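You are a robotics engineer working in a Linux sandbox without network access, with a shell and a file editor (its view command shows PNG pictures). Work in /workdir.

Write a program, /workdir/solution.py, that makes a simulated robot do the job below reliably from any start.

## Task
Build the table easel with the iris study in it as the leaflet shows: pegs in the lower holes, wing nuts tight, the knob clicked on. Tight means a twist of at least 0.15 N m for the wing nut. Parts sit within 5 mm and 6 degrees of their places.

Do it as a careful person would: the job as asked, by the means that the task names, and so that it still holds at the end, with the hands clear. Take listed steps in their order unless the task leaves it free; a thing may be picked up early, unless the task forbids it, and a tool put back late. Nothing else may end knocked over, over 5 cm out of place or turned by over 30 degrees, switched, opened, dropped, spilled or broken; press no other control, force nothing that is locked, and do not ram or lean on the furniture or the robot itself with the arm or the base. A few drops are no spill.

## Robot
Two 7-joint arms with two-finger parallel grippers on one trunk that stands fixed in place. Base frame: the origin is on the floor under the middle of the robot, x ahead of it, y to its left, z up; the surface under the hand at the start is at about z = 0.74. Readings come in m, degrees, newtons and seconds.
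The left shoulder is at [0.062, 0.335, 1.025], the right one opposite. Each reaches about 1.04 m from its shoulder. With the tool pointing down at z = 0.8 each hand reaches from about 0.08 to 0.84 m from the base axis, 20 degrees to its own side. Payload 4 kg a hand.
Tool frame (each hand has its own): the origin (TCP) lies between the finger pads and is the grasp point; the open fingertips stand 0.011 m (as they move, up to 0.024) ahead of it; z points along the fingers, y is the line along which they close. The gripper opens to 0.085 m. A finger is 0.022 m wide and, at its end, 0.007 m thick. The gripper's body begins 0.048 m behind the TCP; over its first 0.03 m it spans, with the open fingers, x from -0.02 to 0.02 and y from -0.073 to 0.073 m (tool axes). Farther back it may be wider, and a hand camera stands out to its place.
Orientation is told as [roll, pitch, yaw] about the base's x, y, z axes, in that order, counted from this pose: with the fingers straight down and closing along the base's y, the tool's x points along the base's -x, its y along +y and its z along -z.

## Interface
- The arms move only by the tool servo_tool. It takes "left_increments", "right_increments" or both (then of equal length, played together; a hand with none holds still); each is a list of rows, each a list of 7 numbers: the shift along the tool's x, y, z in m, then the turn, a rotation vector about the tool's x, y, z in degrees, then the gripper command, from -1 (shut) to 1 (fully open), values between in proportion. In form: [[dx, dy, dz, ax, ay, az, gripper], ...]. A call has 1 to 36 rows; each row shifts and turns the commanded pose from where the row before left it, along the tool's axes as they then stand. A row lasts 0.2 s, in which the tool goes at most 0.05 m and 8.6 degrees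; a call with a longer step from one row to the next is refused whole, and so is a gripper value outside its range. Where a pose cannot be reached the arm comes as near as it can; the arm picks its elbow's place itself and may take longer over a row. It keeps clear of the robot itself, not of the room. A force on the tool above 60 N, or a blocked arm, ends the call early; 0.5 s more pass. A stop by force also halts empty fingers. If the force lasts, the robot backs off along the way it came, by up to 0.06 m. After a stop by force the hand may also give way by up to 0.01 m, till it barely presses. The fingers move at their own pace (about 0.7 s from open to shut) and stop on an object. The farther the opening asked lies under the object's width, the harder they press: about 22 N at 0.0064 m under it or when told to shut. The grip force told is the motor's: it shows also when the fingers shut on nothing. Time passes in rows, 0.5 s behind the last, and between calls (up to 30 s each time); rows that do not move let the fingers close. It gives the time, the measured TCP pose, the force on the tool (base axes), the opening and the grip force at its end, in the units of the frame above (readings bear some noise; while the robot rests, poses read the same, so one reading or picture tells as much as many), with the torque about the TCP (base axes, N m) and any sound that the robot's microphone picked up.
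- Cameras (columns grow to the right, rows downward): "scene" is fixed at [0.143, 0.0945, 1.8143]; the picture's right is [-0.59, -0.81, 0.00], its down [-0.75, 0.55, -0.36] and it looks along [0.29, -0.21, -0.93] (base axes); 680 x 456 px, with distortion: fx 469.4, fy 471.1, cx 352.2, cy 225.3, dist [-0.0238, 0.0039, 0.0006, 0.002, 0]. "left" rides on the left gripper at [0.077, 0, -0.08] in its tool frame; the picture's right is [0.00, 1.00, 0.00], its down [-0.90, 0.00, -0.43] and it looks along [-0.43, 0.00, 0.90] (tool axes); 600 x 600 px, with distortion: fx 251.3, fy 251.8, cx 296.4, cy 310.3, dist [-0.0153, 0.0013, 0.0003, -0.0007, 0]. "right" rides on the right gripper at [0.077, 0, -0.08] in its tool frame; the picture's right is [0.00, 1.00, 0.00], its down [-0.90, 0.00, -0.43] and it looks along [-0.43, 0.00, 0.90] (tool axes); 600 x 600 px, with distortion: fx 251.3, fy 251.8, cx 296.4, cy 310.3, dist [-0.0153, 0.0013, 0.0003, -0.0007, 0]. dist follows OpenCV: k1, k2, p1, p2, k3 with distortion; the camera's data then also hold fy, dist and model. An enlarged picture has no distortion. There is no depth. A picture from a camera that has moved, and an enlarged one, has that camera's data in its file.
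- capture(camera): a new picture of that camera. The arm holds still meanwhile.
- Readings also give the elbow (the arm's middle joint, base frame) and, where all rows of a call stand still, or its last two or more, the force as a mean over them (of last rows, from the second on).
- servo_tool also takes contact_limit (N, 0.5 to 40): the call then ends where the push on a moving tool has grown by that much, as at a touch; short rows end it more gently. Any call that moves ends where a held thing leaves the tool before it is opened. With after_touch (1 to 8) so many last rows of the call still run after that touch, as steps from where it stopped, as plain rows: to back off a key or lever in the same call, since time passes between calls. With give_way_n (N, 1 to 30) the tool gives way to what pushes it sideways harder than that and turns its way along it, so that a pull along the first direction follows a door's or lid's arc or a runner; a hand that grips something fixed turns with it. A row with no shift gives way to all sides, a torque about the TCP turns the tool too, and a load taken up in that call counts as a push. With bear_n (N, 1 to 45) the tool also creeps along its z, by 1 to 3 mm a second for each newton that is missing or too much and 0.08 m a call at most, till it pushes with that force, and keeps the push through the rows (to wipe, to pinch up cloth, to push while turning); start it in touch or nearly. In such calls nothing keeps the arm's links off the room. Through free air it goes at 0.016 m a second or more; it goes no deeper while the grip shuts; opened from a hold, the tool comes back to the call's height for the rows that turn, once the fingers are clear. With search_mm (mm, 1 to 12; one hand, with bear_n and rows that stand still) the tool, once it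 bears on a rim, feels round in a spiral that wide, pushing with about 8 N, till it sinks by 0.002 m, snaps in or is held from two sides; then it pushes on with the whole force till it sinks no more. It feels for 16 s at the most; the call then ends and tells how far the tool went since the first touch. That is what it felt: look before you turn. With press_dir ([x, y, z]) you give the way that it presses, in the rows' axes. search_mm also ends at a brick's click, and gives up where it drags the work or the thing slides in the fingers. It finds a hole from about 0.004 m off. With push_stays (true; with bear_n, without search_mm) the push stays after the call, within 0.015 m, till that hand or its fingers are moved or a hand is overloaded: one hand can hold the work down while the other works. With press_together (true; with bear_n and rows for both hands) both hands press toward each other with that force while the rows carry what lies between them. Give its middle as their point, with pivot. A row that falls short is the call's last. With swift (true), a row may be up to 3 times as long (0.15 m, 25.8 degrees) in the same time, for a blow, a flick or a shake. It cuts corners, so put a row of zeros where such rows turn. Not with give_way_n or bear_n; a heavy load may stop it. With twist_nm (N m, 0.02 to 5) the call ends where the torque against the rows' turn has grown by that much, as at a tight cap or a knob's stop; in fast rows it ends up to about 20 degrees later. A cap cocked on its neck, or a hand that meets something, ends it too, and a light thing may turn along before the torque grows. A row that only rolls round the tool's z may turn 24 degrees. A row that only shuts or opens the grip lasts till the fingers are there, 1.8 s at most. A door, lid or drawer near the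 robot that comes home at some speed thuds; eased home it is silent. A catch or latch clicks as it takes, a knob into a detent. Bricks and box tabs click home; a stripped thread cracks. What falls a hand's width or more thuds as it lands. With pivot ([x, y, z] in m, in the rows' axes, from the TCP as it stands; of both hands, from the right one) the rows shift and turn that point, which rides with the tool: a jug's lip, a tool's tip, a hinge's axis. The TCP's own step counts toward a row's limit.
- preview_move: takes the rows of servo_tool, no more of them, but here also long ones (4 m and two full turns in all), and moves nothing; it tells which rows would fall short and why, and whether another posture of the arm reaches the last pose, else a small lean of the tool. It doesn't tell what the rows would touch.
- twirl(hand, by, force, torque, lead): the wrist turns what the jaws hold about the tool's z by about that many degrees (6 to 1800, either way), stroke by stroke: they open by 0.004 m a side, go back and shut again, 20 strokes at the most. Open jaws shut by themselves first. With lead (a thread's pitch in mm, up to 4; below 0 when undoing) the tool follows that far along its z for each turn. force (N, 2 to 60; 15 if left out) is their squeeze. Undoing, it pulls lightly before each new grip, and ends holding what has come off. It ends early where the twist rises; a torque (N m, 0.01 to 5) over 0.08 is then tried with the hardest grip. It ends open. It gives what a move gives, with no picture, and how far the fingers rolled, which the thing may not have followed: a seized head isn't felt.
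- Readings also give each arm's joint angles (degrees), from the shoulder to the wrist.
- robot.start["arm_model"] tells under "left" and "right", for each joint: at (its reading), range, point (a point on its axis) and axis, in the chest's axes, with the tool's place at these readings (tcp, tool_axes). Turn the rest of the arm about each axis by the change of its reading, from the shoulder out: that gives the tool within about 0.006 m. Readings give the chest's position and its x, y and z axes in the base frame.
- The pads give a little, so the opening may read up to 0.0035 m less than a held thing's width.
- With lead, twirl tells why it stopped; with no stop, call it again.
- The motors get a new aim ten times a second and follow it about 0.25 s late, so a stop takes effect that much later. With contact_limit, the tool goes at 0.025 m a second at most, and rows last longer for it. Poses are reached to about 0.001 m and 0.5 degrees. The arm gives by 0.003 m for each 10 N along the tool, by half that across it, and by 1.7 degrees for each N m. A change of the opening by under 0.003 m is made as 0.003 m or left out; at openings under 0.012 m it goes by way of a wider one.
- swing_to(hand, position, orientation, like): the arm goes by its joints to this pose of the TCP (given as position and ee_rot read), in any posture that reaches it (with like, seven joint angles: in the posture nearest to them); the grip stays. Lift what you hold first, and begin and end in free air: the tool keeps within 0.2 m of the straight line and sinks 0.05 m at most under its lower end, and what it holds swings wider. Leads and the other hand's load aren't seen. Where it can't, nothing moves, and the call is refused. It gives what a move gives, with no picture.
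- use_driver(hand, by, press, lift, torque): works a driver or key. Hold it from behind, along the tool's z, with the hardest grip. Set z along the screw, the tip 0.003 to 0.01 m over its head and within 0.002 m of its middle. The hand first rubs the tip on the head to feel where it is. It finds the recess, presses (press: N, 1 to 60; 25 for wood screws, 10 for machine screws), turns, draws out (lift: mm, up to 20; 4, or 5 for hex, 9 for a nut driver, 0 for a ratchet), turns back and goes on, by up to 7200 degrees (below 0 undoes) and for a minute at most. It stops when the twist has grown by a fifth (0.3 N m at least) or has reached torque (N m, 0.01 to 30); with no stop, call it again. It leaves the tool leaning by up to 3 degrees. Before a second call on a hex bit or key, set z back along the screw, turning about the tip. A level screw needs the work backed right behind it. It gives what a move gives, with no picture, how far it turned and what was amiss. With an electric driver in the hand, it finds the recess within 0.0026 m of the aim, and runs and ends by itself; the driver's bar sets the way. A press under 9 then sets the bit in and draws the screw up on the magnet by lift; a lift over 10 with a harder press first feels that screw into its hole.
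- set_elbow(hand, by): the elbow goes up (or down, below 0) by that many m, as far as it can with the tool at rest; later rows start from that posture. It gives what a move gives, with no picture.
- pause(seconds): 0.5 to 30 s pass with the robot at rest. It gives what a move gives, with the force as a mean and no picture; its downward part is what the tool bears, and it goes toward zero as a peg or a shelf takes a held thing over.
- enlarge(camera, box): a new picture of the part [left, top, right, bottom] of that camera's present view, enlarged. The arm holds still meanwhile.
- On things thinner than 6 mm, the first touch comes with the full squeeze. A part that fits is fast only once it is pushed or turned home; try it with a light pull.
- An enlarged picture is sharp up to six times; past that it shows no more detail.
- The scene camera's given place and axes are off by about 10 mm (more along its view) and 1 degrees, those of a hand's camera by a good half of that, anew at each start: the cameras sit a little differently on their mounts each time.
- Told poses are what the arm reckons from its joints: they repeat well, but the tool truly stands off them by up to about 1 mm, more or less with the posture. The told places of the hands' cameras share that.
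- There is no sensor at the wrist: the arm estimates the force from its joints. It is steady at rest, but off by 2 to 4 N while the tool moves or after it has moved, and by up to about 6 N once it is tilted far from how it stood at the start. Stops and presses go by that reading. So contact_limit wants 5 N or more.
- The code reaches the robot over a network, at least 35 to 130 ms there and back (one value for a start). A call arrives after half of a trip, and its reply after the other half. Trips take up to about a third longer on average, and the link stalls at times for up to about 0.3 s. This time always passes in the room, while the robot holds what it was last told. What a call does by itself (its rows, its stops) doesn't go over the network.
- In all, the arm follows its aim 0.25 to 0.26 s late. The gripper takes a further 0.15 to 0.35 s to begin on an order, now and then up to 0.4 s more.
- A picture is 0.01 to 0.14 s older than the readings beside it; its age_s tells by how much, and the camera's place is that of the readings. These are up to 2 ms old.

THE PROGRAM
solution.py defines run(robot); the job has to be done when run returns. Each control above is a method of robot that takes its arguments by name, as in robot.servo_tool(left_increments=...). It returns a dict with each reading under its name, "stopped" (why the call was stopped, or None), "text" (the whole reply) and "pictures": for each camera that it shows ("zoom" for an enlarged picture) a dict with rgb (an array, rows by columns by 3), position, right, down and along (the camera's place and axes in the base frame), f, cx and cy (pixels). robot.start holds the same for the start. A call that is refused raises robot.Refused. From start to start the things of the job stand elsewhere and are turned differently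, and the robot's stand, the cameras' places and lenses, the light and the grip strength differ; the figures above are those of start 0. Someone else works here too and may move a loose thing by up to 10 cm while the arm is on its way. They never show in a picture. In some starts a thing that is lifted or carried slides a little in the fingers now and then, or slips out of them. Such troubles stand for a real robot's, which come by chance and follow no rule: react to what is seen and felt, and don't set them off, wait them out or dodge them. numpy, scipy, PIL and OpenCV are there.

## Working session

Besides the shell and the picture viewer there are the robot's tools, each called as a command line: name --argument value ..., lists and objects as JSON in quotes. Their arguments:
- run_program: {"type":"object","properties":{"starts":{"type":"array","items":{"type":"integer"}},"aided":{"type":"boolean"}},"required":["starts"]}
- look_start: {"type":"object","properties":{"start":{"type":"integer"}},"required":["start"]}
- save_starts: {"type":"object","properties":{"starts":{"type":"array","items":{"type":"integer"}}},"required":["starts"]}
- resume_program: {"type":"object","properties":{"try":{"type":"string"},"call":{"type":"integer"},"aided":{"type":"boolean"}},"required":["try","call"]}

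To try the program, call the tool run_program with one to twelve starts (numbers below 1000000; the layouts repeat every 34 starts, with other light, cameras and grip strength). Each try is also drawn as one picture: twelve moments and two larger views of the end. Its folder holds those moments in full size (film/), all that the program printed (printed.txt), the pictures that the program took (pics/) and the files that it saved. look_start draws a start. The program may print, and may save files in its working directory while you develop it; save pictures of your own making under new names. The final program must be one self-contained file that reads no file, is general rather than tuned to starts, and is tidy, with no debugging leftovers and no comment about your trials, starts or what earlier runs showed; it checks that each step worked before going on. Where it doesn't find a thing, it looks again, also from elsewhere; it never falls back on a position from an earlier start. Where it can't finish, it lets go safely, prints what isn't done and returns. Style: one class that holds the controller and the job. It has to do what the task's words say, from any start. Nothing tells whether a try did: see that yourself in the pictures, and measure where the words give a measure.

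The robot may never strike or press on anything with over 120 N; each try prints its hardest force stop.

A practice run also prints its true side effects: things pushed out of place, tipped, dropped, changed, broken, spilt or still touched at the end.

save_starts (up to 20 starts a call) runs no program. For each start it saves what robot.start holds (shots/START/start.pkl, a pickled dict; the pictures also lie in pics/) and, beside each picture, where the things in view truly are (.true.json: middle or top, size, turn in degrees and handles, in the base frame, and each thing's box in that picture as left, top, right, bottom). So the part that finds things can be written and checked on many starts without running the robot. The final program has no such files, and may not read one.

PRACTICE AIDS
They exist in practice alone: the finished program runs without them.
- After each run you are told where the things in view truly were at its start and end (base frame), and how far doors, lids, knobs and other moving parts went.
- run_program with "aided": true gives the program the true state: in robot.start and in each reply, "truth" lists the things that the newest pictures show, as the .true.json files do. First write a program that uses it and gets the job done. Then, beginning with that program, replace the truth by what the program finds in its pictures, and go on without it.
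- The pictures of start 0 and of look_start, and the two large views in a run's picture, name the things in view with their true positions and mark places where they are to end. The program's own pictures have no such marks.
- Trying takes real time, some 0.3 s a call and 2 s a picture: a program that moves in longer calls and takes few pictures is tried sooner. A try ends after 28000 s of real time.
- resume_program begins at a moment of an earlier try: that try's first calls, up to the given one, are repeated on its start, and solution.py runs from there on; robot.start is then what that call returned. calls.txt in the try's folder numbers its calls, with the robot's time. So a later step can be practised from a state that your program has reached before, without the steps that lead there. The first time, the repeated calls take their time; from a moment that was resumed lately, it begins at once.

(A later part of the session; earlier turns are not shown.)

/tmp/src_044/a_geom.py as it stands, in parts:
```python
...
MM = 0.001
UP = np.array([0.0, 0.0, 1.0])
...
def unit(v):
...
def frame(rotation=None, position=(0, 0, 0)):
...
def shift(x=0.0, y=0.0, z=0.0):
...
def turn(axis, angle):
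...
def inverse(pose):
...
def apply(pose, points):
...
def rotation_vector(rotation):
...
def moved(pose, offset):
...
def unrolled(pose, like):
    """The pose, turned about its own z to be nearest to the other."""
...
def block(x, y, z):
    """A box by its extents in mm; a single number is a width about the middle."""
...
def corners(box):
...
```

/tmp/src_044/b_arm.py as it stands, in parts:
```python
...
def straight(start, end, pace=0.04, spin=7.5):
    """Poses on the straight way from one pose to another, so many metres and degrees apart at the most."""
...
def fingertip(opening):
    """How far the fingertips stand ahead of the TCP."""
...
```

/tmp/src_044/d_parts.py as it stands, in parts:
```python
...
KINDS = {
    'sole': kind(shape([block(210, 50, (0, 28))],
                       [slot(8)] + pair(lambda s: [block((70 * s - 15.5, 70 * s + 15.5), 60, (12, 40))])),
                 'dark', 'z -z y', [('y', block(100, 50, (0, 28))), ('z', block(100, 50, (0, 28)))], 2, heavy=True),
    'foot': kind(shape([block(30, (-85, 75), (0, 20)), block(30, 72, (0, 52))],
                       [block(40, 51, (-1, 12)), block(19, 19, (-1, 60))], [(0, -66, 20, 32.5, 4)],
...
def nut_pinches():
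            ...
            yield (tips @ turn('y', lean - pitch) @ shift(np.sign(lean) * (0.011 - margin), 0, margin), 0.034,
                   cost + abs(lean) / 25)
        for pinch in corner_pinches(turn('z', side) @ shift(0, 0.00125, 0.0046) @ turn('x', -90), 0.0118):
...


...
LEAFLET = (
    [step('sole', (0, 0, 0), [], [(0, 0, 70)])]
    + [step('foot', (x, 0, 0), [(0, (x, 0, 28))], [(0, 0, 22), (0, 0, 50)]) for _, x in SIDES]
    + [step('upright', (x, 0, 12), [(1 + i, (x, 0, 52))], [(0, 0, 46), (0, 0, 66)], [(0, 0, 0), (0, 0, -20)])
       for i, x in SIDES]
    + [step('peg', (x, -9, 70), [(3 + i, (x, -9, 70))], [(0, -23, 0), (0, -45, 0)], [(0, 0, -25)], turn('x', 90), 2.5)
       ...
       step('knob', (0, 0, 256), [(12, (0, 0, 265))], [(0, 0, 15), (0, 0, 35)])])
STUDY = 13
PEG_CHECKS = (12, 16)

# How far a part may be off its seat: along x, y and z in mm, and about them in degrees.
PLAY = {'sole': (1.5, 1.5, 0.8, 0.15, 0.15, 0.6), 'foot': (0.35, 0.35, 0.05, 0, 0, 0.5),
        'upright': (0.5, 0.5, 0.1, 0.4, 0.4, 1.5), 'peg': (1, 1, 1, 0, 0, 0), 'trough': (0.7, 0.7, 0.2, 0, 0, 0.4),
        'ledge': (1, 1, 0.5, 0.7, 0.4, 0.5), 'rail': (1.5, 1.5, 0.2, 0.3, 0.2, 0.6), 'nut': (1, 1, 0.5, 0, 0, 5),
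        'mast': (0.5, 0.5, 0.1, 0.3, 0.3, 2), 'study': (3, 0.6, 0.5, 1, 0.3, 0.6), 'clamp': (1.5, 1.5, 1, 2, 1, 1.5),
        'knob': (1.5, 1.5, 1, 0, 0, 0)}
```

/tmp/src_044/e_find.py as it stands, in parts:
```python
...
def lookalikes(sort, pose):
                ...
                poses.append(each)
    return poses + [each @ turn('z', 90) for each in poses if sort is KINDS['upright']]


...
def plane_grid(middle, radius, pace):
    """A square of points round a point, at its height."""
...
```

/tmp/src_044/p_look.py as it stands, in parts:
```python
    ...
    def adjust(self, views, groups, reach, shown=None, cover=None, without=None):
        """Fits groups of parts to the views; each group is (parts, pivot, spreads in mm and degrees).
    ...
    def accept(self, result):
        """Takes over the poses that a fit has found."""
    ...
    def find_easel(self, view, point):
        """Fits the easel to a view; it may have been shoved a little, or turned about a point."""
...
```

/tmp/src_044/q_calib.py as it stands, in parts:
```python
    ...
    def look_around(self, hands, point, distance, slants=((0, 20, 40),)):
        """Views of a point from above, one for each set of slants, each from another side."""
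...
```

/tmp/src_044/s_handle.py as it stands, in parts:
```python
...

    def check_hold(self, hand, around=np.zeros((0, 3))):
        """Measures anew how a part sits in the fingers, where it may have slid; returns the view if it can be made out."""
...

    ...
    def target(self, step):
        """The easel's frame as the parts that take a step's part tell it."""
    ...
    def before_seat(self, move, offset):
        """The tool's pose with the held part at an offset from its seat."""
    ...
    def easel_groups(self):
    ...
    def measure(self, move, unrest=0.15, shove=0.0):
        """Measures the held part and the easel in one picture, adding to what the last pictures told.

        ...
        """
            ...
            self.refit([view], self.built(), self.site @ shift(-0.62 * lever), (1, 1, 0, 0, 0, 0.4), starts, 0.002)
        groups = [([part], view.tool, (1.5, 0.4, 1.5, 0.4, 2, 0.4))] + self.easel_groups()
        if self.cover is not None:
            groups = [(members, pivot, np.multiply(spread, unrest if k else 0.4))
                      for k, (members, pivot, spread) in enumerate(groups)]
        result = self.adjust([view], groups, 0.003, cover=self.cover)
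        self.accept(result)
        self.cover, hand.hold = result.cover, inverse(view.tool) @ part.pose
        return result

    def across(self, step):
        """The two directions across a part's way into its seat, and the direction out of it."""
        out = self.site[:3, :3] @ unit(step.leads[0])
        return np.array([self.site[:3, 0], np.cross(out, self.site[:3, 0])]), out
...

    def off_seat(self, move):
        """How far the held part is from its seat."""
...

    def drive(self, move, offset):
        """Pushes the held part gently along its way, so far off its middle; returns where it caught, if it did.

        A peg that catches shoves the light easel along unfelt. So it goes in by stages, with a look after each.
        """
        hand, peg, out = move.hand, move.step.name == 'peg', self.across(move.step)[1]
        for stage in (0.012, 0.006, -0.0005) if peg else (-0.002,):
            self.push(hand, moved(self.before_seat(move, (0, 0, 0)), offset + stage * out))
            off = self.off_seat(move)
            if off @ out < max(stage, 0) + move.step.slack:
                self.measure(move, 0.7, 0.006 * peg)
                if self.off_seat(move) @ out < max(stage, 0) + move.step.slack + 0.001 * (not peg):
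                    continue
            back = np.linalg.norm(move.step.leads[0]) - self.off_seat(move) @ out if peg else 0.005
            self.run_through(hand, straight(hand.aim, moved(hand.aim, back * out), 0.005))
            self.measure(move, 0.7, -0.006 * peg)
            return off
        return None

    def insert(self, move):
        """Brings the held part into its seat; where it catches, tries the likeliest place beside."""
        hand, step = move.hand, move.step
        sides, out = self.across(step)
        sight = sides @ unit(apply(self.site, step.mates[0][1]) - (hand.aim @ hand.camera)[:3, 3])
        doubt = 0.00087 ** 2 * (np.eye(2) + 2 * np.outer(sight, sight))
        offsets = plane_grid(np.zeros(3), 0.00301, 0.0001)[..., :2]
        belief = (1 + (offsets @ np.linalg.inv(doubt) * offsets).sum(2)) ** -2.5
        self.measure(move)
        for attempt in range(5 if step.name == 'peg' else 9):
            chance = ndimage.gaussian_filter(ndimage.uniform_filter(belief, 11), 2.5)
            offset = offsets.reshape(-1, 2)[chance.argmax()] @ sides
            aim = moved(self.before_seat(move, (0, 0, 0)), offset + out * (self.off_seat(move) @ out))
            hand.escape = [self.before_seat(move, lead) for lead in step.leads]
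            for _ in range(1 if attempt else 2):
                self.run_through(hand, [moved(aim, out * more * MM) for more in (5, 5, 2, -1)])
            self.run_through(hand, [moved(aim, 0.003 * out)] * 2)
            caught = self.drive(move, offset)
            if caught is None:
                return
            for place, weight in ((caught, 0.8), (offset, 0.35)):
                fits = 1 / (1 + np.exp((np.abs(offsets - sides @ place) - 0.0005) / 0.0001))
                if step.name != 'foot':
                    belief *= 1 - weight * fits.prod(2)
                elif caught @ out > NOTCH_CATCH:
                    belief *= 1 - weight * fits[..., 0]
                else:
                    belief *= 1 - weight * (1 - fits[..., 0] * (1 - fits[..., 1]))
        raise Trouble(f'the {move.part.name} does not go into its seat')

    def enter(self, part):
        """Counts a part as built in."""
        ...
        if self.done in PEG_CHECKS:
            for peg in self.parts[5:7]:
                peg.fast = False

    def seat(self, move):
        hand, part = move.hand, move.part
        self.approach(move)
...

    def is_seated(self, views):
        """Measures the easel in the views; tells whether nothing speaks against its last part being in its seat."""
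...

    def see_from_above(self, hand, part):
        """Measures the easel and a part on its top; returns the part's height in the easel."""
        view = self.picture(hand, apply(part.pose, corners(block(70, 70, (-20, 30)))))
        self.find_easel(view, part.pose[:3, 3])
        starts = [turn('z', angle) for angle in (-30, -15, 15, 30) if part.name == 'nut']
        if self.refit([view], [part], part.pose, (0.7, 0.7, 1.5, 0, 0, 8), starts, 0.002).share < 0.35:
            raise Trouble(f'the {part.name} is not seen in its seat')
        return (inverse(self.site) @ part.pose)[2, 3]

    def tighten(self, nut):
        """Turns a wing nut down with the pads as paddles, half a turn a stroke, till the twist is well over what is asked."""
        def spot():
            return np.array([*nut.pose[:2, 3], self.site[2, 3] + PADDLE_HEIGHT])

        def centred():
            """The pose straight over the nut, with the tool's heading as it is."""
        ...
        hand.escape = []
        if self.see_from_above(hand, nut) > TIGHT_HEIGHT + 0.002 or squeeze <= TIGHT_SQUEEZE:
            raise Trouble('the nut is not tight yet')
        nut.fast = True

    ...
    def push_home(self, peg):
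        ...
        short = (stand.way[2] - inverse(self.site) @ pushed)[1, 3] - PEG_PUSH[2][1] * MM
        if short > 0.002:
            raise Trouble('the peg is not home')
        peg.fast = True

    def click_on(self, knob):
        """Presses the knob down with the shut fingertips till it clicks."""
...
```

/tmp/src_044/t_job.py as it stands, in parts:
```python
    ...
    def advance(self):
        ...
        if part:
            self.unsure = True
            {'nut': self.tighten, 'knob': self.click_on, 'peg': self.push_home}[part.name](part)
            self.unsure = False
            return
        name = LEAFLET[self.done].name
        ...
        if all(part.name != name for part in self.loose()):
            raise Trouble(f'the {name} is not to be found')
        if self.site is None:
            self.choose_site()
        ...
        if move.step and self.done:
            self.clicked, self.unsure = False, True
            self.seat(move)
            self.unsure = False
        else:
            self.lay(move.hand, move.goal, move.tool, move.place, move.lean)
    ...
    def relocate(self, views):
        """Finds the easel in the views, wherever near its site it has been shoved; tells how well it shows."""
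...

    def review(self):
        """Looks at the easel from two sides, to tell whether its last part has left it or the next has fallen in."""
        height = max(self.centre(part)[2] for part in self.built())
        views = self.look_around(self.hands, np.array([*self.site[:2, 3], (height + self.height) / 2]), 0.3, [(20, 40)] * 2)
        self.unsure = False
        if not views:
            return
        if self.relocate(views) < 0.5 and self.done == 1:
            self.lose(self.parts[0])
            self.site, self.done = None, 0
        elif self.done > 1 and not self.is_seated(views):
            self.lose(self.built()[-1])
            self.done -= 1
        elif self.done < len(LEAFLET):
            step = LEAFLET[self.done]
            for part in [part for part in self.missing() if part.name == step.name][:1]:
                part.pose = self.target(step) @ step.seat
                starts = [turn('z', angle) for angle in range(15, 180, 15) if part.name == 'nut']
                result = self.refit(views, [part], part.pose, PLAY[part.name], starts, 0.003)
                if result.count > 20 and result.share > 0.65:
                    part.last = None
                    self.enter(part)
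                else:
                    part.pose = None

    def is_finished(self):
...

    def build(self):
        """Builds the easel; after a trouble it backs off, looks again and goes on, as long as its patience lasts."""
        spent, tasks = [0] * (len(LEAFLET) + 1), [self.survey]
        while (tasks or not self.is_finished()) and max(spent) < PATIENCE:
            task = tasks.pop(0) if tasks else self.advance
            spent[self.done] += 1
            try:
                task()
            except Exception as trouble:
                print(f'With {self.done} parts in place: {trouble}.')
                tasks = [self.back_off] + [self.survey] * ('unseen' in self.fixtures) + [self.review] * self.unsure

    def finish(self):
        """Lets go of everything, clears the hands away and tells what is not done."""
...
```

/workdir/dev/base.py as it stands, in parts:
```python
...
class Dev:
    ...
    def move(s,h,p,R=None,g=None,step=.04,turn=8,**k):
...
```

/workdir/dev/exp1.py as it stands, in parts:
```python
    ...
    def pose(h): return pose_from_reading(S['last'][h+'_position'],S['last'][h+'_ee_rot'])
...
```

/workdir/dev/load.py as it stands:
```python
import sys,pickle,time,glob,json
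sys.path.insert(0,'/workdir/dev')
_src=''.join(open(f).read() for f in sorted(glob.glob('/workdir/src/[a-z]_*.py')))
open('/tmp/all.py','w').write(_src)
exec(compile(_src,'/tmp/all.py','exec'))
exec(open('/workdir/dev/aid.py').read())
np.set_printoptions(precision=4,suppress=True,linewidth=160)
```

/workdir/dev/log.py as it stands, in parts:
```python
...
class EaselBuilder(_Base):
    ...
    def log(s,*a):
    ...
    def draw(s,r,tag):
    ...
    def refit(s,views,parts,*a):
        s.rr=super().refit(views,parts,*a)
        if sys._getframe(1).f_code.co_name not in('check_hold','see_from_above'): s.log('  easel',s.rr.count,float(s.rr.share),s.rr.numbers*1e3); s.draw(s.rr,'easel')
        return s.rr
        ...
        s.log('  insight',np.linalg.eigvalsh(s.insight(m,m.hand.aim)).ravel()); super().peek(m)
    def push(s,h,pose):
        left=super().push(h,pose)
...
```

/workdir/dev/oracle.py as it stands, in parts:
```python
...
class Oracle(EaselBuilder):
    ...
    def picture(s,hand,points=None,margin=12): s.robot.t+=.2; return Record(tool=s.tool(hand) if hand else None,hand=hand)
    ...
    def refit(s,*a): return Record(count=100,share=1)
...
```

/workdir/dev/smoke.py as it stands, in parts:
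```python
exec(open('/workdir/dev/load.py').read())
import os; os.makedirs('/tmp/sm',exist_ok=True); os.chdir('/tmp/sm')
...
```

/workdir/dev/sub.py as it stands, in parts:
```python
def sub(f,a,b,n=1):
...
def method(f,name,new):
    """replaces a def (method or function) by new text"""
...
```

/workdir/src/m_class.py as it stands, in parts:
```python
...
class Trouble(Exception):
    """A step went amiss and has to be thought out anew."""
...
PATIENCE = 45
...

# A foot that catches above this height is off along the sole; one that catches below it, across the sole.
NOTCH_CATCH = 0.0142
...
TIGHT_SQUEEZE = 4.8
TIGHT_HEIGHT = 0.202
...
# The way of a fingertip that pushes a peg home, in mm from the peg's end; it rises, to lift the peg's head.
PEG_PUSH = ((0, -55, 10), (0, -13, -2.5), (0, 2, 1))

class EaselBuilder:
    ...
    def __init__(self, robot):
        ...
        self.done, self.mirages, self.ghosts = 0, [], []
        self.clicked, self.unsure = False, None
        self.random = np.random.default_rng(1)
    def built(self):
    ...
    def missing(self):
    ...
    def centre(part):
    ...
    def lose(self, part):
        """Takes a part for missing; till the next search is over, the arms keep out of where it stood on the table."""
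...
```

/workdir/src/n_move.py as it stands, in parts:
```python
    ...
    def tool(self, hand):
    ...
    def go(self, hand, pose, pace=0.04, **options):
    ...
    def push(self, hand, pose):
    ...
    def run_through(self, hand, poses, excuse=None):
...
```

View /tmp/m.jpg

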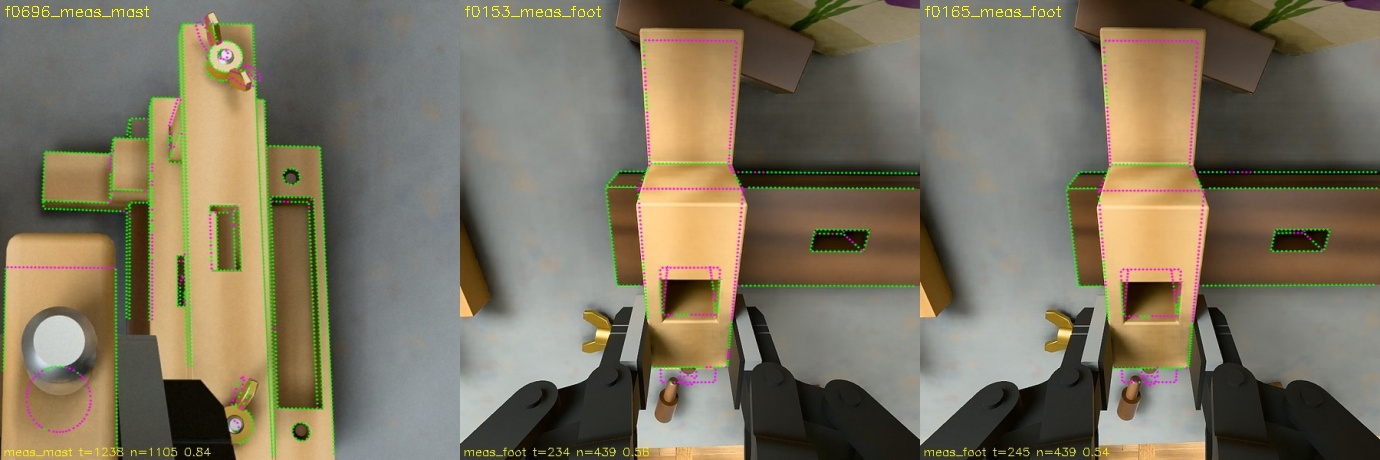

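```bash
cd /workdir && cat > /tmp/ed2.py <<'EOF'
import sys; sys.path.insert(0,'/workdir/dev')
from sub import *
F='src/s_handle.py'
method(F,'check_hold','''
    def fit_hold(self, hand, view):
        """Finds in a view how a part sits in the fingers, where it may have slid or tipped; tells whether it did."""
        part, held = hand.load, view.tool @ hand.hold
        part.pose = held
        pace = min(np.ptp(part.sort.form.bounds, axis=1).max() / 8, 0.008)
        tip = 13 if part.name == 'nut' else 7 if part.sort.small else 4
        starts = [shift(*way * pace) for way in np.array([(1, 0, 0), (-1, 0, 0), (0, 0, 1), (0, 0, -1)])]
        starts += [turn('y', tip * times) for times in (-1, 1, -2, 2)]
        pads = view.tool @ shift(0, 0, fingertip(hand.width) - 0.008)
        roll = 8 if part.name == 'nut' and hand.width > 0.02 else 0.4
        for _ in range(3):
            pivot = frame(pads[:3, :3], self.centre(part)) if part.sort.small else pads
            result = self.refit([view], [part], pivot, (3, 0.4, 3, roll, 4, roll), starts, 0.6 * pace)
            if result.count <= 8 or result.share > (0.55 if part.sort.small else 0.72):
                break
            starts = [shift(x * pace, 0, z * pace) @ turn('y', angle * 2 * tip) for x, z, angle in self.random.normal(size=(20, 3))]
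        if result.count > 8 and result.share < 0.45:
            part.pose = held
            return False
        part.pose = unrolled(part.pose, held) if part.name == 'nut' else part.pose
        hand.hold = inverse(view.tool) @ part.pose
        return True

    def check_hold(self, hand, around=np.zeros((0, 3))):
        """Measures anew how a part sits in the fingers; returns the view if it can be made out."""
        points = apply(self.tool(hand) @ hand.hold, corners(hand.load.sort.form.bounds))
        view = self.picture(hand, np.vstack([points, around]), 20)
        return view if self.fit_hold(hand, view) else None
''')
sub(F,"""        groups = [([part], view.tool, (1.5, 0.4, 1.5, 0.4, 2, 0.4))] + self.easel_groups()
        if self.cover is not None:
            groups = [(members, pivot, np.multiply(spread, unrest if k else 0.4))
                      for k, (members, pivot, spread) in enumerate(groups)]
        result = self.adjust([view], groups, 0.003, cover=self.cover)
        self.accept(result)
""","""        groups = [([part], view.tool, (1.5, 0.4, 1.5, 0.4, 2, 0.4))] + self.easel_groups()
        if self.cover is not None:
            groups = [(members, pivot, np.multiply(spread, unrest if k else 0.4))
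                      for k, (members, pivot, spread) in enumerate(groups)]
        result = self.adjust([view], groups, 0.003, cover=self.cover)
        count, share = result.seen[id(part)]
        if count > 25 and share < (0.45 if part.sort.small else 0.68):
            if not self.fit_hold(hand, view):
                raise Trouble(f'the {part.name} sits askew in the fingers')
            result = self.adjust([view], groups, 0.003, cover=self.cover)
        self.accept(result)
""")
method(F,'off_seat','''
    def off_entries(self, move):
        """How far the held part is from its seat, at each of the places where it enters."""
        entries = apply(self.target(move.step), [point for _, point in move.step.mates])
        return entries - apply(self.before_seat(move, (0, 0, 0)) @ inverse(self.tool(move.hand)), entries)

    def off_seat(self, move):
        """How far the held part is from its seat, where it has the longest way to go."""
        return max(self.off_entries(move), key=self.across(move.step)[1].dot)
''')
method(F,'drive','''
    def drive(self, move, offset):
        """Pushes the held part gently along its way, so far off its middle; returns where it caught, if it did.

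        A peg that catches shoves the light easel along unfelt. So it goes in by stages, with a look after each.
        """
        hand, peg, out = move.hand, move.step.name == 'peg', self.across(move.step)[1]
        for stage in (0.012, 0.006, -0.0005) if peg else (-0.002,):
            self.push(hand, moved(self.before_seat(move, (0, 0, 0)), offset + stage * out))
            off = self.off_seat(move)
            if off @ out < max(stage, 0) + move.step.slack:
                self.measure(move, 0.7, 0.006 * peg)
                if self.off_seat(move) @ out < max(stage, 0) + move.step.slack + 0.001 * (not peg):
                    continue
                off += out * ((self.off_seat(move) - off) @ out)
            back = np.linalg.norm(move.step.leads[0]) - self.off_seat(move) @ out if peg else 0.005
            self.run_through(hand, straight(hand.aim, moved(hand.aim, back * out), 0.005))
            self.measure(move, 0.7, -0.006 * peg)
            return off
        return None

    def first_belief(self, move):
        """For each of the OFFSETS, how likely it is that the seat lies so far off where it was measured."""
        eye = (move.hand.aim @ move.hand.camera)[:3, 3]
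        sight = self.across(move.step)[0] @ unit(apply(self.site, move.step.mates[0][1]) - eye)
        doubt = 0.00087 ** 2 * (np.eye(2) + 2 * np.outer(sight, sight))
        return (1 + (OFFSETS @ np.linalg.inv(doubt) * OFFSETS).sum(2)) ** -2.5

    @staticmethod
    def best_offset(belief):
        chance = ndimage.gaussian_filter(ndimage.uniform_filter(belief, 11), 2.5)
        return OFFSETS.reshape(-1, 2)[chance.argmax()]

    @staticmethod
    def would_fit(place):
        """For each of the OFFSETS of the seat and both directions, whether a part at this place would fit in."""
        return 1 / (1 + np.exp((np.abs(OFFSETS - place) - 0.0005) / 0.0001))

    def slanted(self, move, end, offset, heights):
        """The tool's pose with the ledge's two holes so high over the uprights' tops, and that of one end at an offset."""
        step = move.step
        holes = [apply(self.parts[number].pose @ inverse(LEAFLET[number].seat), point) + height * MM * UP
                 for (number, point), height in zip(step.mates, heights)]
        holes[end] += offset
        along = unit(holes[1] - holes[0])
        side = unit(np.cross(UP, along))
        ledge = frame(np.column_stack([along, side, np.cross(along, side)]), holes[end] - along * step.mates[end][1][0])
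        return ledge @ inverse(move.hand.hold)

    def thread(self, move):
        """Brings the ledge over the uprights one end after the other, for they may stand too far apart or too close."""
        hand, step, sides = move.hand, move.step, self.across(move.step)[0]
        beliefs, end = [self.first_belief(move) for _ in step.mates], 0
        hand.escape = [self.before_seat(move, lead) for lead in step.leads]
        for _ in range(16):
            offset = self.best_offset(beliefs[end])
            ready, goal = (self.slanted(move, end, offset @ sides, heights) for heights in LEDGE_SLANTS[end:end + 2])
            stirs = (0, 1, 0, 1, 0) if end else (5, 2, -1, 5, 2, -1, 3)
            self.run_through(hand, [moved(ready, more * MM * UP) for more in stirs])
            self.push(hand, goal)
            place = offset + sides @ (self.tool(hand) - goal)[:3, 3]
            self.measure(move, 0.7)
            over = self.off_entries(move)[:, 2] > step.mates[0][1][2] - step.seat[2, 3] - 0.002
            if not over.any():
                self.push(hand, self.slanted(move, 0, np.zeros(3), (-18, -18)))
                return
            if over.argmax() == end:
                beliefs[end] *= (1 - 0.8 * self.would_fit(place).prod(2)) * (1 - 0.35 * self.would_fit(offset).prod(2))
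                self.run_through(hand, [self.slanted(move, end, offset @ sides, LEDGE_SLANTS[end])] * 2)
            end = over.argmax()
        raise Trouble('the ledge does not go over the uprights')
''')
method(F,'insert','''
    def insert(self, move):
        """Brings the held part into its seat; where it catches, tries the likeliest place beside."""
        hand, step = move.hand, move.step
        sides, out = self.across(step)
        belief = self.first_belief(move)
        self.measure(move)
        if step.name == 'ledge':
            self.thread(move)
        for attempt in range(5 if step.name == 'peg' else 9):
            offset = self.best_offset(belief)
            aim = moved(self.before_seat(move, (0, 0, 0)), offset @ sides + out * (self.off_seat(move) @ out))
            hand.escape = [self.before_seat(move, lead) for lead in step.leads]
            if step.name != 'ledge':
                stirs = (5, 5, 2, -1) * (1 if attempt else 2) + (3, 3)
                self.run_through(hand, [moved(aim, out * more * MM) for more in stirs[:-2]])
                self.run_through(hand, [moved(aim, out * more * MM) for more in stirs[-2:]])
            caught = self.drive(move, offset @ sides)
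            if caught is None:
                return
            for fits, weight in ((self.would_fit(sides @ caught), 0.8), (self.would_fit(offset), 0.35)):
                if step.name != 'foot':
                    belief *= 1 - weight * fits.prod(2)
                elif caught @ out > NOTCH_CATCH:
                    belief *= 1 - weight * fits[..., 0]
                else:
                    belief *= 1 - weight * (1 - fits[..., 0] * (1 - fits[..., 1]))
        raise Trouble(f'the {move.part.name} does not go into its seat')
''')
sub(F,"""            if step.name != 'ledge':
                stirs = (5, 5, 2, -1) * (1 if attempt else 2) + (3, 3)
                self.run_through(hand, [moved(aim, out * more * MM) for more in stirs[:-2]])
                self.run_through(hand, [moved(aim, out * more * MM) for more in stirs[-2:]])
""","""            for stirs in [(5, 5, 2, -1), (5, 5, 2, -1), (3, 3)][bool(attempt):] if step.name != 'ledge' else ():
                self.run_through(hand, [moved(aim, out * more * MM) for more in stirs])
""")
sub('src/m_class.py',"# A foot that catches","""# The places beside its measured middle where a seat may truly lie.
OFFSETS = plane_grid(np.zeros(3), 0.00301, 0.0001)[..., :2]

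# How high, in mm, the ledge's two holes are over the uprights' tops: at first, with one end in, and with both.
LEDGE_SLANTS = ((3, 10), (-5, 3), (-9, -4.5))

# A foot that catches""")
sub('src/m_class.py',"PEG_PUSH = ((0, -55, 10), (0, -13, -2.5), (0, 2, 1))","PEG_PUSH = ((0, -55, 10), (0, -15, -8), (0, 2, 2.5))")
sub(F,"""        if short > 0.002:
            raise Trouble('the peg is not home')
""","""        if short > 0.002:
            for each in self.parts[PEGS]:
                each.fast = False
            raise Trouble('the peg is not home')
""")
sub(F,"self.parts[5:7]","self.parts[PEGS]")
sub('src/d_parts.py',"STUDY = 13\n","STUDY = 13\nPEGS = slice(5, 7)\n")
# F
sub('src/d_parts.py',"cost + abs(lean) / 25)","cost + (lean / 25) ** 2)")
EOF
python3 /tmp/ed2.py; grep -n "lean / 25" -B6 -A3 src/d_parts.py | head -20; sed -n '/^def flipped/,/^def lookalikes/p' src/e_find.py; cat dev/smoke.py dev/oracle.py | head -120
```

```text
134-    yield frame(FINGERS_DOWN, (0, 0, 0.0027)), 0.013, 0.0
135-    for side in (0, 180):
136-        tips = turn('z', side) @ frame([[0, 1, 0], [0, 0, -1], [-1, 0, 0]], (0, 0, 0.0135))
137-        for (pitch, depth, cost), lean in itertools.product(((0, 0.0056, 0), (NUT_PITCH, 0.0024, 1.5)), range(-60, 61, 15)):
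138-            margin = depth / (np.cos(np.radians(lean)) + abs(np.sin(np.radians(lean))))
139-            yield (tips @ turn('y', lean - pitch) @ shift(np.sign(lean) * (0.011 - margin), 0, margin), 0.034,
140:                   cost + (lean / 25) ** 2)
141-        for pinch in corner_pinches(turn('z', side) @ shift(0, 0.00125, 0.0046) @ turn('x', -90), 0.0118):
142-            yield pinch, 0.0092, WEAK
143-
def flipped(sort, pose):
    """The pose of a lying part, turned end for end within its outline."""
    points = apply(inverse(pose), outline_of(sort, pose).points).reshape(-1, 3)
    return about(apply(pose, (points.min(0) + points.max(0)) / 2), turn('z', 180)) @ pose


def lookalikes(sort, pose):
exec(open('/workdir/dev/load.py').read())
import os; os.makedirs('/tmp/sm',exist_ok=True); os.chdir('/tmp/sm')
exec(open('/workdir/dev/log.py').read())
n=int(sys.argv[1]); r=FakeRobot(n); b=EaselBuilder(r)
def call(control,**a): return r.start
b.call=call
views=[b.picture(h) for h in (None,*b.hands)]
print(b.read_room(views[0]))
b.truth=true_things(n)
for v in views[::-1]:
    b.detect(v,[v],0.6,sag=8); b.detect(v,[v],0.6,any_way=True)
print([p.name for p in b.missing()])
b.parts=[Record(**{**vars(q),'pose':p.pose,'name':p.name,'sort':p.sort}) for p,q in zip(true_parts(n),b.parts)]
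for p in b.parts:
    b.vs=[]
    for v in views[1:]:
        g=b.likeliest(p,[v]); print(p.name,round(g.mark,2),g.sighted,g.expected,np.round(apart(g.pose,p.pose),3),end=' | ')
    print()
for v in views: b.verify(v,b.loose(),.3)
exec(open('/workdir/dev/load.py').read())
import traceback
class Kin(FakeRobot):
    def __init__(s,n):
        super().__init__(n); s.r={k:v for k,v in s.start.items() if k!='pictures'}; s.r['text']=''; s.r['stopped']=None
        s.arm={h:make_arm(s.start['arm_model'][h],np.array(s.start['chest position'])) for h in('left','right')}
        s.T={h:pose_from_reading(s.r[h+'_position'],s.r[h+'_ee_rot']) for h in s.arm}; s.width=0; s.rolled=0; s.t=0; s.swings=0; s.short=0; s.calls=0
    def out(s,h):
        s.r[h+'_position']=s.T[h][:3,3].tolist(); s.r[h+'_ee_rot']=angles_of(s.T[h]); s.r['time']=s.t; s.calls+=1; return dict(s.r)
    def servo_tool(s,**a):
        h='left' if 'left_increments' in a else 'right'; rows=a[h+'_increments']; P=[]; assert 0<len(rows)<=36
        for r in rows:
            assert np.linalg.norm(r[:3])<=.05 and np.linalg.norm(r[3:6])<=(24 if not any(r[:5]) else 8.6) and abs(r[6])<=1,r
            s.T[h]=s.T[h]@nudge([*r[:3],*np.radians(r[3:6])]); P.append(s.T[h]); s.t+=max(.2,np.linalg.norm(r[:3])/.025*('contact_limit' in a))
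        s.t+=.7
        if not any(any(r[:5]) for r in rows): p=[np.array(s.r[h+'_joint angles'])+np.eye(7)[6]*s.arm[h].signs[6]*sum(r[5] for r in rows)]
        else: p=track(s.arm[h],np.array(s.r[h+'_joint angles']),P)
        if p is None:
            s.short+=1; print('      !! short',h,tdesc(P[-1]),np.round(s.r[h+'_joint angles']),[f.name for f in traceback.extract_stack()[-7:-3]])
            Q=postures(s.arm[h],P[-1][None])[0]; c=np.abs(np.nan_to_num(Q,nan=999)-s.r[h+'_joint angles']).max(1); q=Q[c.argmin()] if c.min()<500 else np.array(s.r[h+'_joint angles'])
        else: q=p[-1]
        s.r[h+'_joint angles']=q.tolist(); o=(rows[-1][6]+1)/2*.085
        s.r[h+'_opening']=max(o,s.width if h==s.wh else 0)
        if abs(o-.017)<1e-6 and rows[0][5]>0: s.rolled+=sum(r[5] for r in rows)
        s.r[h+'_gripper_force']=max(0,(s.rolled-2000)/10)
        s.r['text']='heard: snap' if o==0 and not s.width else ''
        return s.out(h)
    wh=None
    def swing_to(s,hand,position,orientation,like):
        s.T[hand]=pose_from_reading(position,orientation); s.r[hand+'_joint angles']=like; s.t+=5; s.swings+=1; return s.out(hand)
class Oracle(EaselBuilder):
    verbose=True
    def survey(s):
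        T=true_parts(s.n)
        s.fixtures['unseen'] = placed(block((250, 1500), 3000, (0, 940))[None], np.eye(4))[0]
        for h in s.hands: h.rest=s.resting_place(h)
        s.scene.blockers=[(CHEST[None],np.eye(4),0.)]+[b for h in s.hands for b in as_blockers(s.arm_boxes(h),-.008)]
        ok=s.read_room(s.scene)
        for h in s.hands: s.park(h)
        del s.fixtures['unseen']
        for p in s.parts:
            i=next((i for i,t in enumerate(T) if t.name==p.name),None)
            if i is None: print('NO TRUTH',p.name); raise SystemExit
            p.pose=T.pop(i).pose; p.last=None
        s.fixtures['rack']=placed(RACK[None],s.parts[13].pose)[0]
    def picture(s,hand,points=None,margin=12): s.robot.t+=.2; return Record(tool=s.tool(hand) if hand else None,hand=hand)
    def look_over(s,h,p): return True
    def glance(s): pass
    def check_hold(s,h,around=None): return Record()
    def refit(s,*a): return Record(count=100,share=1)
    def measure(s,m,*a): s.meas+=1
    def is_seated(s,v): return True
    def see_from_above(s,h,p): return .202
    def review(s): s.unsure=False
    meas=0
    def pick(s,m):
        s.log.append(f"{m.part.name}{'' if m.step else '>'}:{m.hand.name[0]}{m.cost:.1f}")
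        if s.verbose: print(f'   t={s.robot.t:.0f}',m.part.name,m.hand.name,'seat' if m.step else 'stage',round(m.cost,2),tdesc(m.part.pose@m.tool),'|',tdesc(m.goal@m.tool),'cpu',round(time.time()-s.t0,1))
        s.robot.width=0; s.m=m; super().pick(m)
    def shove(s,m):
        s.log.append(f"{m.part.name}~:{m.hand.name[0]}{m.cost:.1f}")
        if s.verbose: print('   shove',m.part.name,m.hand.name,m.cost,tdesc(m.way[1]),tdesc(m.way[2]),'cpu',round(time.time()-s.t0,1))
        super().shove(m); m.part.pose=m.goal; m.part.last=None
    def set_jaws(s,h,o):
        s.robot.wh=h.name; s.robot.width=s.m.width if o==0 and sys._getframe(1).f_code.co_name=='pick' else 0
        super().set_jaws(h,o)
    def tighten(s,n): s.robot.rolled=0; super().tighten(n); s.robot.rolled=0
    def peek(s,m):
        k=np.linalg.eigvalsh(s.insight(m,m.hand.aim)); n=s.meas; super().peek(m); s.log[-1]+='*'*(s.meas-n)
        if s.verbose: print('        insight',k.round(1).ravel(),'peeks',s.meas-n)
    def rehearse(s,b):
        r=super().rehearse(b)
        if s.verbose: print('      site',s.site[:2,3],round(heading(s.site[:3,0])),round(r[0],1),'budget',round(b,1))
        return r
if __name__=='__main__':
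    for n in map(int,sys.argv[1].split(',')):
        s=Oracle(Kin(n)); s.n=n; s.t0=time.time(); s.log=[]; s.verbose=len(sys.argv)>2
        try: s.build(); s.finish()
        except SystemExit: continue
        print(f'== {n} site {s.site[:2,3].round(2)} {heading(s.site[:3,0]):.0f} t={s.robot.t:.0f} calls={s.robot.calls} swings={s.robot.swings} short={s.robot.short} cpu={time.time()-s.t0:.0f}',' '.join(s.log),flush=True)
```

```bash
cd /workdir && grep -h "  above " runs/04[1-4]_*/printed.txt | python3 -c "
import sys,re,numpy as np,collections
S=collections.defaultdict(list)
for l in sys.stdin:
    m=re.search(r'above (\w+) \[\s*([\d.]+)\s+([\d.]+)',l); S[m.group(1)].append((float(m.group(2)),float(m.group(3))))
for k,a in S.items(): a=np.array(a); print(k,len(a),np.percentile(a,[0,5,25,50],axis=0).round(2).tolist())
"
cat > /tmp/ed3.py <<'EOF'
import sys; sys.path.insert(0,'/workdir/dev')
from sub import *
F='src/s_handle.py'; J='src/t_job.py'
method(F,'see_from_above','''
    def see_from_above(self, hand, part):
        """Measures the easel and a part on its top; returns the part's height in the easel."""
        view = self.picture(hand, apply(part.pose, corners(block(70, 70, (-20, 30)))))
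        self.find_easel(view, part.pose[:3, 3])
        for heights, angles in (((0,), (-30, -15, 15, 30)), ((-3, 0, 3), range(0, 180, 15))):
            starts = [shift(z=z * MM) @ turn('z', angle) for z in heights for angle in (angles if part.name == 'nut' else (0,))]
            share = self.refit([view], [part], part.pose, (0.7, 0.7, 1.5, 0, 0, 8), starts, 0.002).share
            if share > 0.45:
                break
        if share < 0.33:
            self.strike_off(part)
            raise Trouble(f'the {part.name} is not seen in its seat')
        return (inverse(self.site) @ part.pose)[2, 3]
''')
sub(F,'''    def seat(self, move):
''','''    def strike_off(self, part):
        """Takes the part that was last built in for lost."""
        self.lose(part)
        self.done -= 1

    def seat(self, move):
''')
sub(F,'''        if self.see_from_above(hand, nut) > TIGHT_HEIGHT + 0.002 or squeeze <= TIGHT_SQUEEZE:
''','''        if self.see_from_above(hand, nut) > TIGHT_HEIGHT + 0.002 or squeeze <= TIGHT_SQUEEZE:
''')
sub(J,'''            self.unsure = True
            {'nut': self.tighten, 'knob': self.click_on, 'peg': self.push_home}[part.name](part)
            self.unsure = False
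''','''            self.unsure = part
            {'nut': self.tighten, 'knob': self.click_on, 'peg': self.push_home}[part.name](part)
            self.unsure = None
''')
sub(J,'''            raise Trouble(f'the {name} is not to be found')
''','''            self.spent[self.done] += PATIENCE // 4
            self.unsure = self.done and next(part for part in self.missing() if part.name == name)
            raise Trouble(f'the {name} is not to be found')
''')
sub(J,'''            self.clicked, self.unsure = False, True
            self.seat(move)
            self.unsure = False
''','''            self.clicked, self.unsure = False, move.part
            self.seat(move)
            self.unsure = None
''')
method(J,'review','''
    def review(self):
        """Looks at the easel from two sides, to tell whether its last part has left it or the next has fallen in."""
        height = max(self.centre(part)[2] for part in self.built())
        views = self.look_around(self.hands, np.array([*self.site[:2, 3], (height + self.height) / 2]), 0.3, [(20, 40)] * 2)
        last, doubted, self.unsure = self.built()[-1], self.unsure, None
        if not views:
            return
        checked = last.fast and (last is doubted or not last.sort.small and self.number(doubted) >= self.done)
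        if self.relocate(views) < 0.5 and self.done == 1:
            self.strike_off(last)
            self.site = None
        elif self.done > 1 and checked and not self.is_seated(views):
            self.strike_off(last)
        elif self.done < len(LEAFLET) and doubted.pose is None and doubted.name == LEAFLET[self.done].name:
            step, nut = LEAFLET[self.done], doubted.name == 'nut'
            doubted.pose = self.target(step) @ step.seat
            starts = [turn('z', angle) for angle in range(15, 180, 15) if nut]
            result = self.refit(views, [doubted], doubted.pose, PLAY[step.name], starts, 0.003)
            if result.count > 20 and result.share > (0.3 if nut and doubted.last is None else 0.65):
                doubted.last = None
                self.enter(doubted)
            else:
                doubted.pose = None
''')
method(J,'build','''
    def build(self):
        """Builds the easel; after a trouble it backs off, looks again and goes on, as long as its patience lasts."""
        tasks = [self.survey]
        while (tasks or not self.is_finished()) and max(self.spent) < PATIENCE:
            task = tasks.pop(0) if tasks else self.advance
            self.spent[self.done] += 1
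            try:
                task()
            except Exception as trouble:
                print(f'With {self.done} parts in place: {trouble}.')
                tasks = [self.back_off] + [self.survey] * ('unseen' in self.fixtures) + [self.review] * bool(self.unsure)
''')
sub('src/m_class.py',"self.clicked, self.unsure = False, None","self.clicked, self.unsure, self.spent = False, None, [0] * (len(LEAFLET) + 1)")
sub('src/e_find.py',"""    return poses + [each @ turn('z', 90) for each in poses if sort is KINDS['upright']]
""","""    angles = [90] if sort is KINDS['upright'] else range(30, 180, 30) if sort is KINDS['nut'] and pose[2, 2] > 0.9 else []
    return poses + [each @ turn('z', angle) for each in poses for angle in angles]
""")
sub('dev/oracle.py',"def review(s): s.unsure=False","def review(s): s.unsure=None")
sub('dev/log.py',"    def push(s,h,pose):","""    def fit_hold(s,h,view):
        who=sys._getframe(1).f_code.co_name; old=h.hold; ok=super().fit_hold(h,view)
        if who=='measure':
            d=h.hold@inverse(old); s.log('  REHOLD',ok,s.rr.count,float(s.rr.share),(apply(h.hold,h.load.sort.form.middle)-apply(old,h.load.sort.form.middle))*1e3,np.degrees(rotation_vector(d[:3,:3]))); s.draw(s.rr,'rehold_'+h.load.name)
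        return ok
    def slanted(s,m,end,offset,heights):
        if heights is not LEDGE_SLANTS[end]: s.log('  slant',end,s.across(m.step)[0]@offset*1e3,heights,'holes now',*[s.site[:3,:3].T@o*1e3-(0,0,113) for o in s.off_entries(m)],'tops',*[apply(inverse(s.site)@s.parts[n].pose,(0,0,.178))[:2]*1e3 for n in(3,4)])
        return super().slanted(m,end,offset,heights)
    def push(s,h,pose):""")
sub('dev/log.py',"not in('check_hold','see_from_above')","not in('fit_hold','see_from_above')")
EOF
python3 /tmp/ed3.py; ./build.sh dev/aid.py dev/log.py; export OMP_NUM_THREADS=1; (time python3 dev/smoke.py 3) 2>&1 | tail -8; (/usr/bin/time -v python3 dev/oracle.py 3,4 2>&1 | grep -v "^\s[A-Z]" ) & python3 dev/oracle.py 8,11; wait
```

```text
nut 68 [[73.0, 0.19], [84.0, 0.31], [89.0, 0.36], [98.0, 0.4]]
knob 4 [[59.0, 0.7], [59.15, 0.71], [59.75, 0.76], [60.0, 0.82]]
2981 solution.py
  File "<string>", line 77, in verify
  File "/tmp/all.py", line 2090, in verify
    raise Trouble(f'the {gone.name} is not where it was')
Trouble: the foot is not where it was

real	0m20.498s
user	0m19.472s
sys	0m0.813s
bash: line 406: /usr/bin/time: No such file or directory
With 11 parts in place: there is no way to bring the nut to its seat.
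With 11 parts in place: 'types.SimpleNamespace' object has no attribute 'maps'.
With 11 parts in place: 'types.SimpleNamespace' object has no attribute 'maps'.
With 11 parts in place: 'types.SimpleNamespace' object has no attribute 'maps'.
With 11 parts in place: 'types.SimpleNamespace' object has no attribute 'maps'.
With 11 parts in place: 'types.SimpleNamespace' object has no attribute 'maps'.
With 11 parts in place: 'types.SimpleNamespace' object has no attribute 'maps'.
With 11 parts in place: 'types.SimpleNamespace' object has no attribute 'maps'.
With 11 parts in place: 'types.SimpleNamespace' object has no attribute 'maps'.
With 11 parts in place: 'types.SimpleNamespace' object has no attribute 'maps'.
With 11 parts in place: 'types.SimpleNamespace' object has no attribute 'maps'.
With 11 parts in place: 'types.SimpleNamespace' object has no attribute 'maps'.
With 11 parts in place: 'types.SimpleNamespace' object has no attribute 'maps'.
With 11 parts in place: 'types.SimpleNamespace' object has no attribute 'maps'.
With 11 parts in place: 'types.SimpleNamespace' object has no attribute 'maps'.
With 11 parts in place: 'types.SimpleNamespace' object has no attribute 'maps'.
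With 11 parts in place: 'types.SimpleNamespace' object has no attribute 'maps'.
With 11 parts in place: 'types.SimpleNamespace' object has no attribute 'maps'.
With 11 parts in place: 'types.SimpleNamespace' object has no attribute 'maps'.
With 11 parts in place: 'types.SimpleNamespace' object has no attribute 'maps'.
With 11 parts in place: 'types.SimpleNamespace' object has no attribute 'maps'.
With 11 parts in place: 'types.SimpleNamespace' object has no attribute 'maps'.
Not done: nut, mast, study, clamp, knob.
== 8 site [0.56 0.07] -150 t=677 calls=320 swings=18 short=0 cpu=29 foot>:l0.9 upright>:l3.4 clamp>:r1.4 sole>:l4.1 sole:l0.6 foot:l0.9 foot:r3.6* upright:l1.7 upright>:r3.9 upright:l3.2 peg:l3.4 peg:r3.8 trough:l0.7* rail>:r3.4 ledge>:r8.4 ledge:r4.2* rail:r1.2* nut>:r3.2 nut:l0.8* nut~:l-0.4
With 11 parts in place: there is no way to bring the nut to its seat.
With 11 parts in place: 'types.SimpleNamespace' object has no attribute 'maps'.
With 11 parts in place: 'types.SimpleNamespace' object has no attribute 'maps'.
With 11 parts in place: 'types.SimpleNamespace' object has no attribute 'maps'.
With 11 parts in place: 'types.SimpleNamespace' object has no attribute 'maps'.
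With 11 parts in place: 'types.SimpleNamespace' object has no attribute 'maps'.
With 11 parts in place: 'types.SimpleNamespace' object has no attribute 'maps'.
With 11 parts in place: 'types.SimpleNamespace' object has no attribute 'maps'.
With 11 parts in place: 'types.SimpleNamespace' object has no attribute 'maps'.
With 11 parts in place: 'types.SimpleNamespace' object has no attribute 'maps'.
With 11 parts in place: 'types.SimpleNamespace' object has no attribute 'maps'.
With 11 parts in place: 'types.SimpleNamespace' object has no attribute 'maps'.
With 11 parts in place: 'types.SimpleNamespace' object has no attribute 'maps'.
With 11 parts in place: 'types.SimpleNamespace' object has no attribute 'maps'.
With 11 parts in place: 'types.SimpleNamespace' object has no attribute 'maps'.
With 11 parts in place: 'types.SimpleNamespace' object has no attribute 'maps'.
With 11 parts in place: 'types.SimpleNamespace' object has no attribute 'maps'.
With 11 parts in place: 'types.SimpleNamespace' object has no attribute 'maps'.
With 11 parts in place: 'types.SimpleNamespace' object has no attribute 'maps'.
With 11 parts in place: 'types.SimpleNamespace' object has no attribute 'maps'.
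With 11 parts in place: 'types.SimpleNamespace' object has no attribute 'maps'.
With 11 parts in place: 'types.SimpleNamespace' object has no attribute 'maps'.
Not done: nut, mast, study, clamp, knob.
== 11 site [ 0.56 -0.  ] -120 t=612 calls=295 swings=17 short=0 cpu=38 foot>:l1.4 nut>:r1.9 knob>:r2.5 sole:r0.8 foot:r1.4 foot:l2.4 upright>:r2.8 upright:l2.8 upright>:l2.7 upright:r1.5 peg:l2.8 peg:l3.0 trough:l0.7* ledge>:r5.3 ledge:l4.8* rail:r1.5* nut:l1.1* nut~:l3.2
```

```bash
cd /workdir && export OMP_NUM_THREADS=1; python3 dev/oracle.py 8,11 v 2>&1 | grep "nut" | grep -v "^==" | cut -c1-200; ls runs/044_start8/*above_nut* runs/044_start3/*above_nut* | head -40 | tr '\n' ' '; python3 dev/mont.py /tmp/m.jpg 4 380 $(ls runs/044_start8/*above_nut* | awk 'NR%3==1' | head -4) $(ls runs/044_start3/*above_nut* | awk 'NR%3==1' | head -4)
```

```text
   t=515 nut right stage 3.16 (0.634,-0.002,0.764) tilt 0 dir 64 camup 0.0 | (0.562,-0.066,0.764) tilt 58 dir 110 camup 0.8 cpu 28.1
   t=535 nut left seat 0.79 (0.560,-0.060,0.767) tilt 0 dir -91 camup 0.0 | (0.621,0.110,0.975) tilt 0 dir 0 camup 0.0 cpu 28.2
   shove nut left -0.3659258262890682 (0.436,0.019,0.768) tilt 15 dir 30 camup -0.3 (0.406,0.071,0.768) tilt 15 dir 30 camup -0.3 cpu 30.5
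With 11 parts in place: there is no way to bring the nut to its seat.
Not done: nut, mast, study, clamp, knob.
   t=28 nut right stage 1.85 (0.558,-0.070,0.764) tilt 0 dir 166 camup 0.0 | (0.362,0.094,0.764) tilt 58 dir 110 camup 0.8 cpu 10.5
   t=473 nut left seat 1.08 (0.360,0.100,0.767) tilt 0 dir -91 camup 0.0 | (0.595,0.061,0.975) tilt 0 dir 0 camup 0.0 cpu 19.7
   shove nut left 3.2093830773942784 (0.767,0.208,0.766) tilt 30 dir -75 camup 0.0 (0.782,0.182,0.766) tilt 30 dir -75 camup 0.0 cpu 38.9
With 11 parts in place: there is no way to bring the nut to its seat.
Not done: nut, mast, study, clamp, knob.
runs/044_start3/f0440_above_nut.jpg runs/044_start3/f0446_above_nut.jpg runs/044_start3/f0457_above_nut.jpg runs/044_start3/f0468_above_nut.jpg runs/044_start3/f0479_above_nut.jpg runs/044_start3/f0485_above_nut.jpg runs/044_start3/f0637_above_nut.jpg runs/044_start3/f0643_above_nut.jpg runs/044_start3/f0654_above_nut.jpg runs/044_start3/f0665_above_nut.jpg runs/044_start3/f0681_above_nut.jpg runs/044_start8/f0555_above_nut.jpg runs/044_start8/f0561_above_nut.jpg runs/044_start8/f0578_above_nut.jpg runs/044_start8/f0589_above_nut.jpg runs/044_start8/f0601_above_nut.jpg runs/044_start8/f0761_above_nut.jpg runs/044_start8/f0767_above_nut.jpg runs/044_start8/f0778_above_nut.jpg runs/044_start8/f0789_above_nut.jpg runs/044_start8/f0809_above_nut.jpg 
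```

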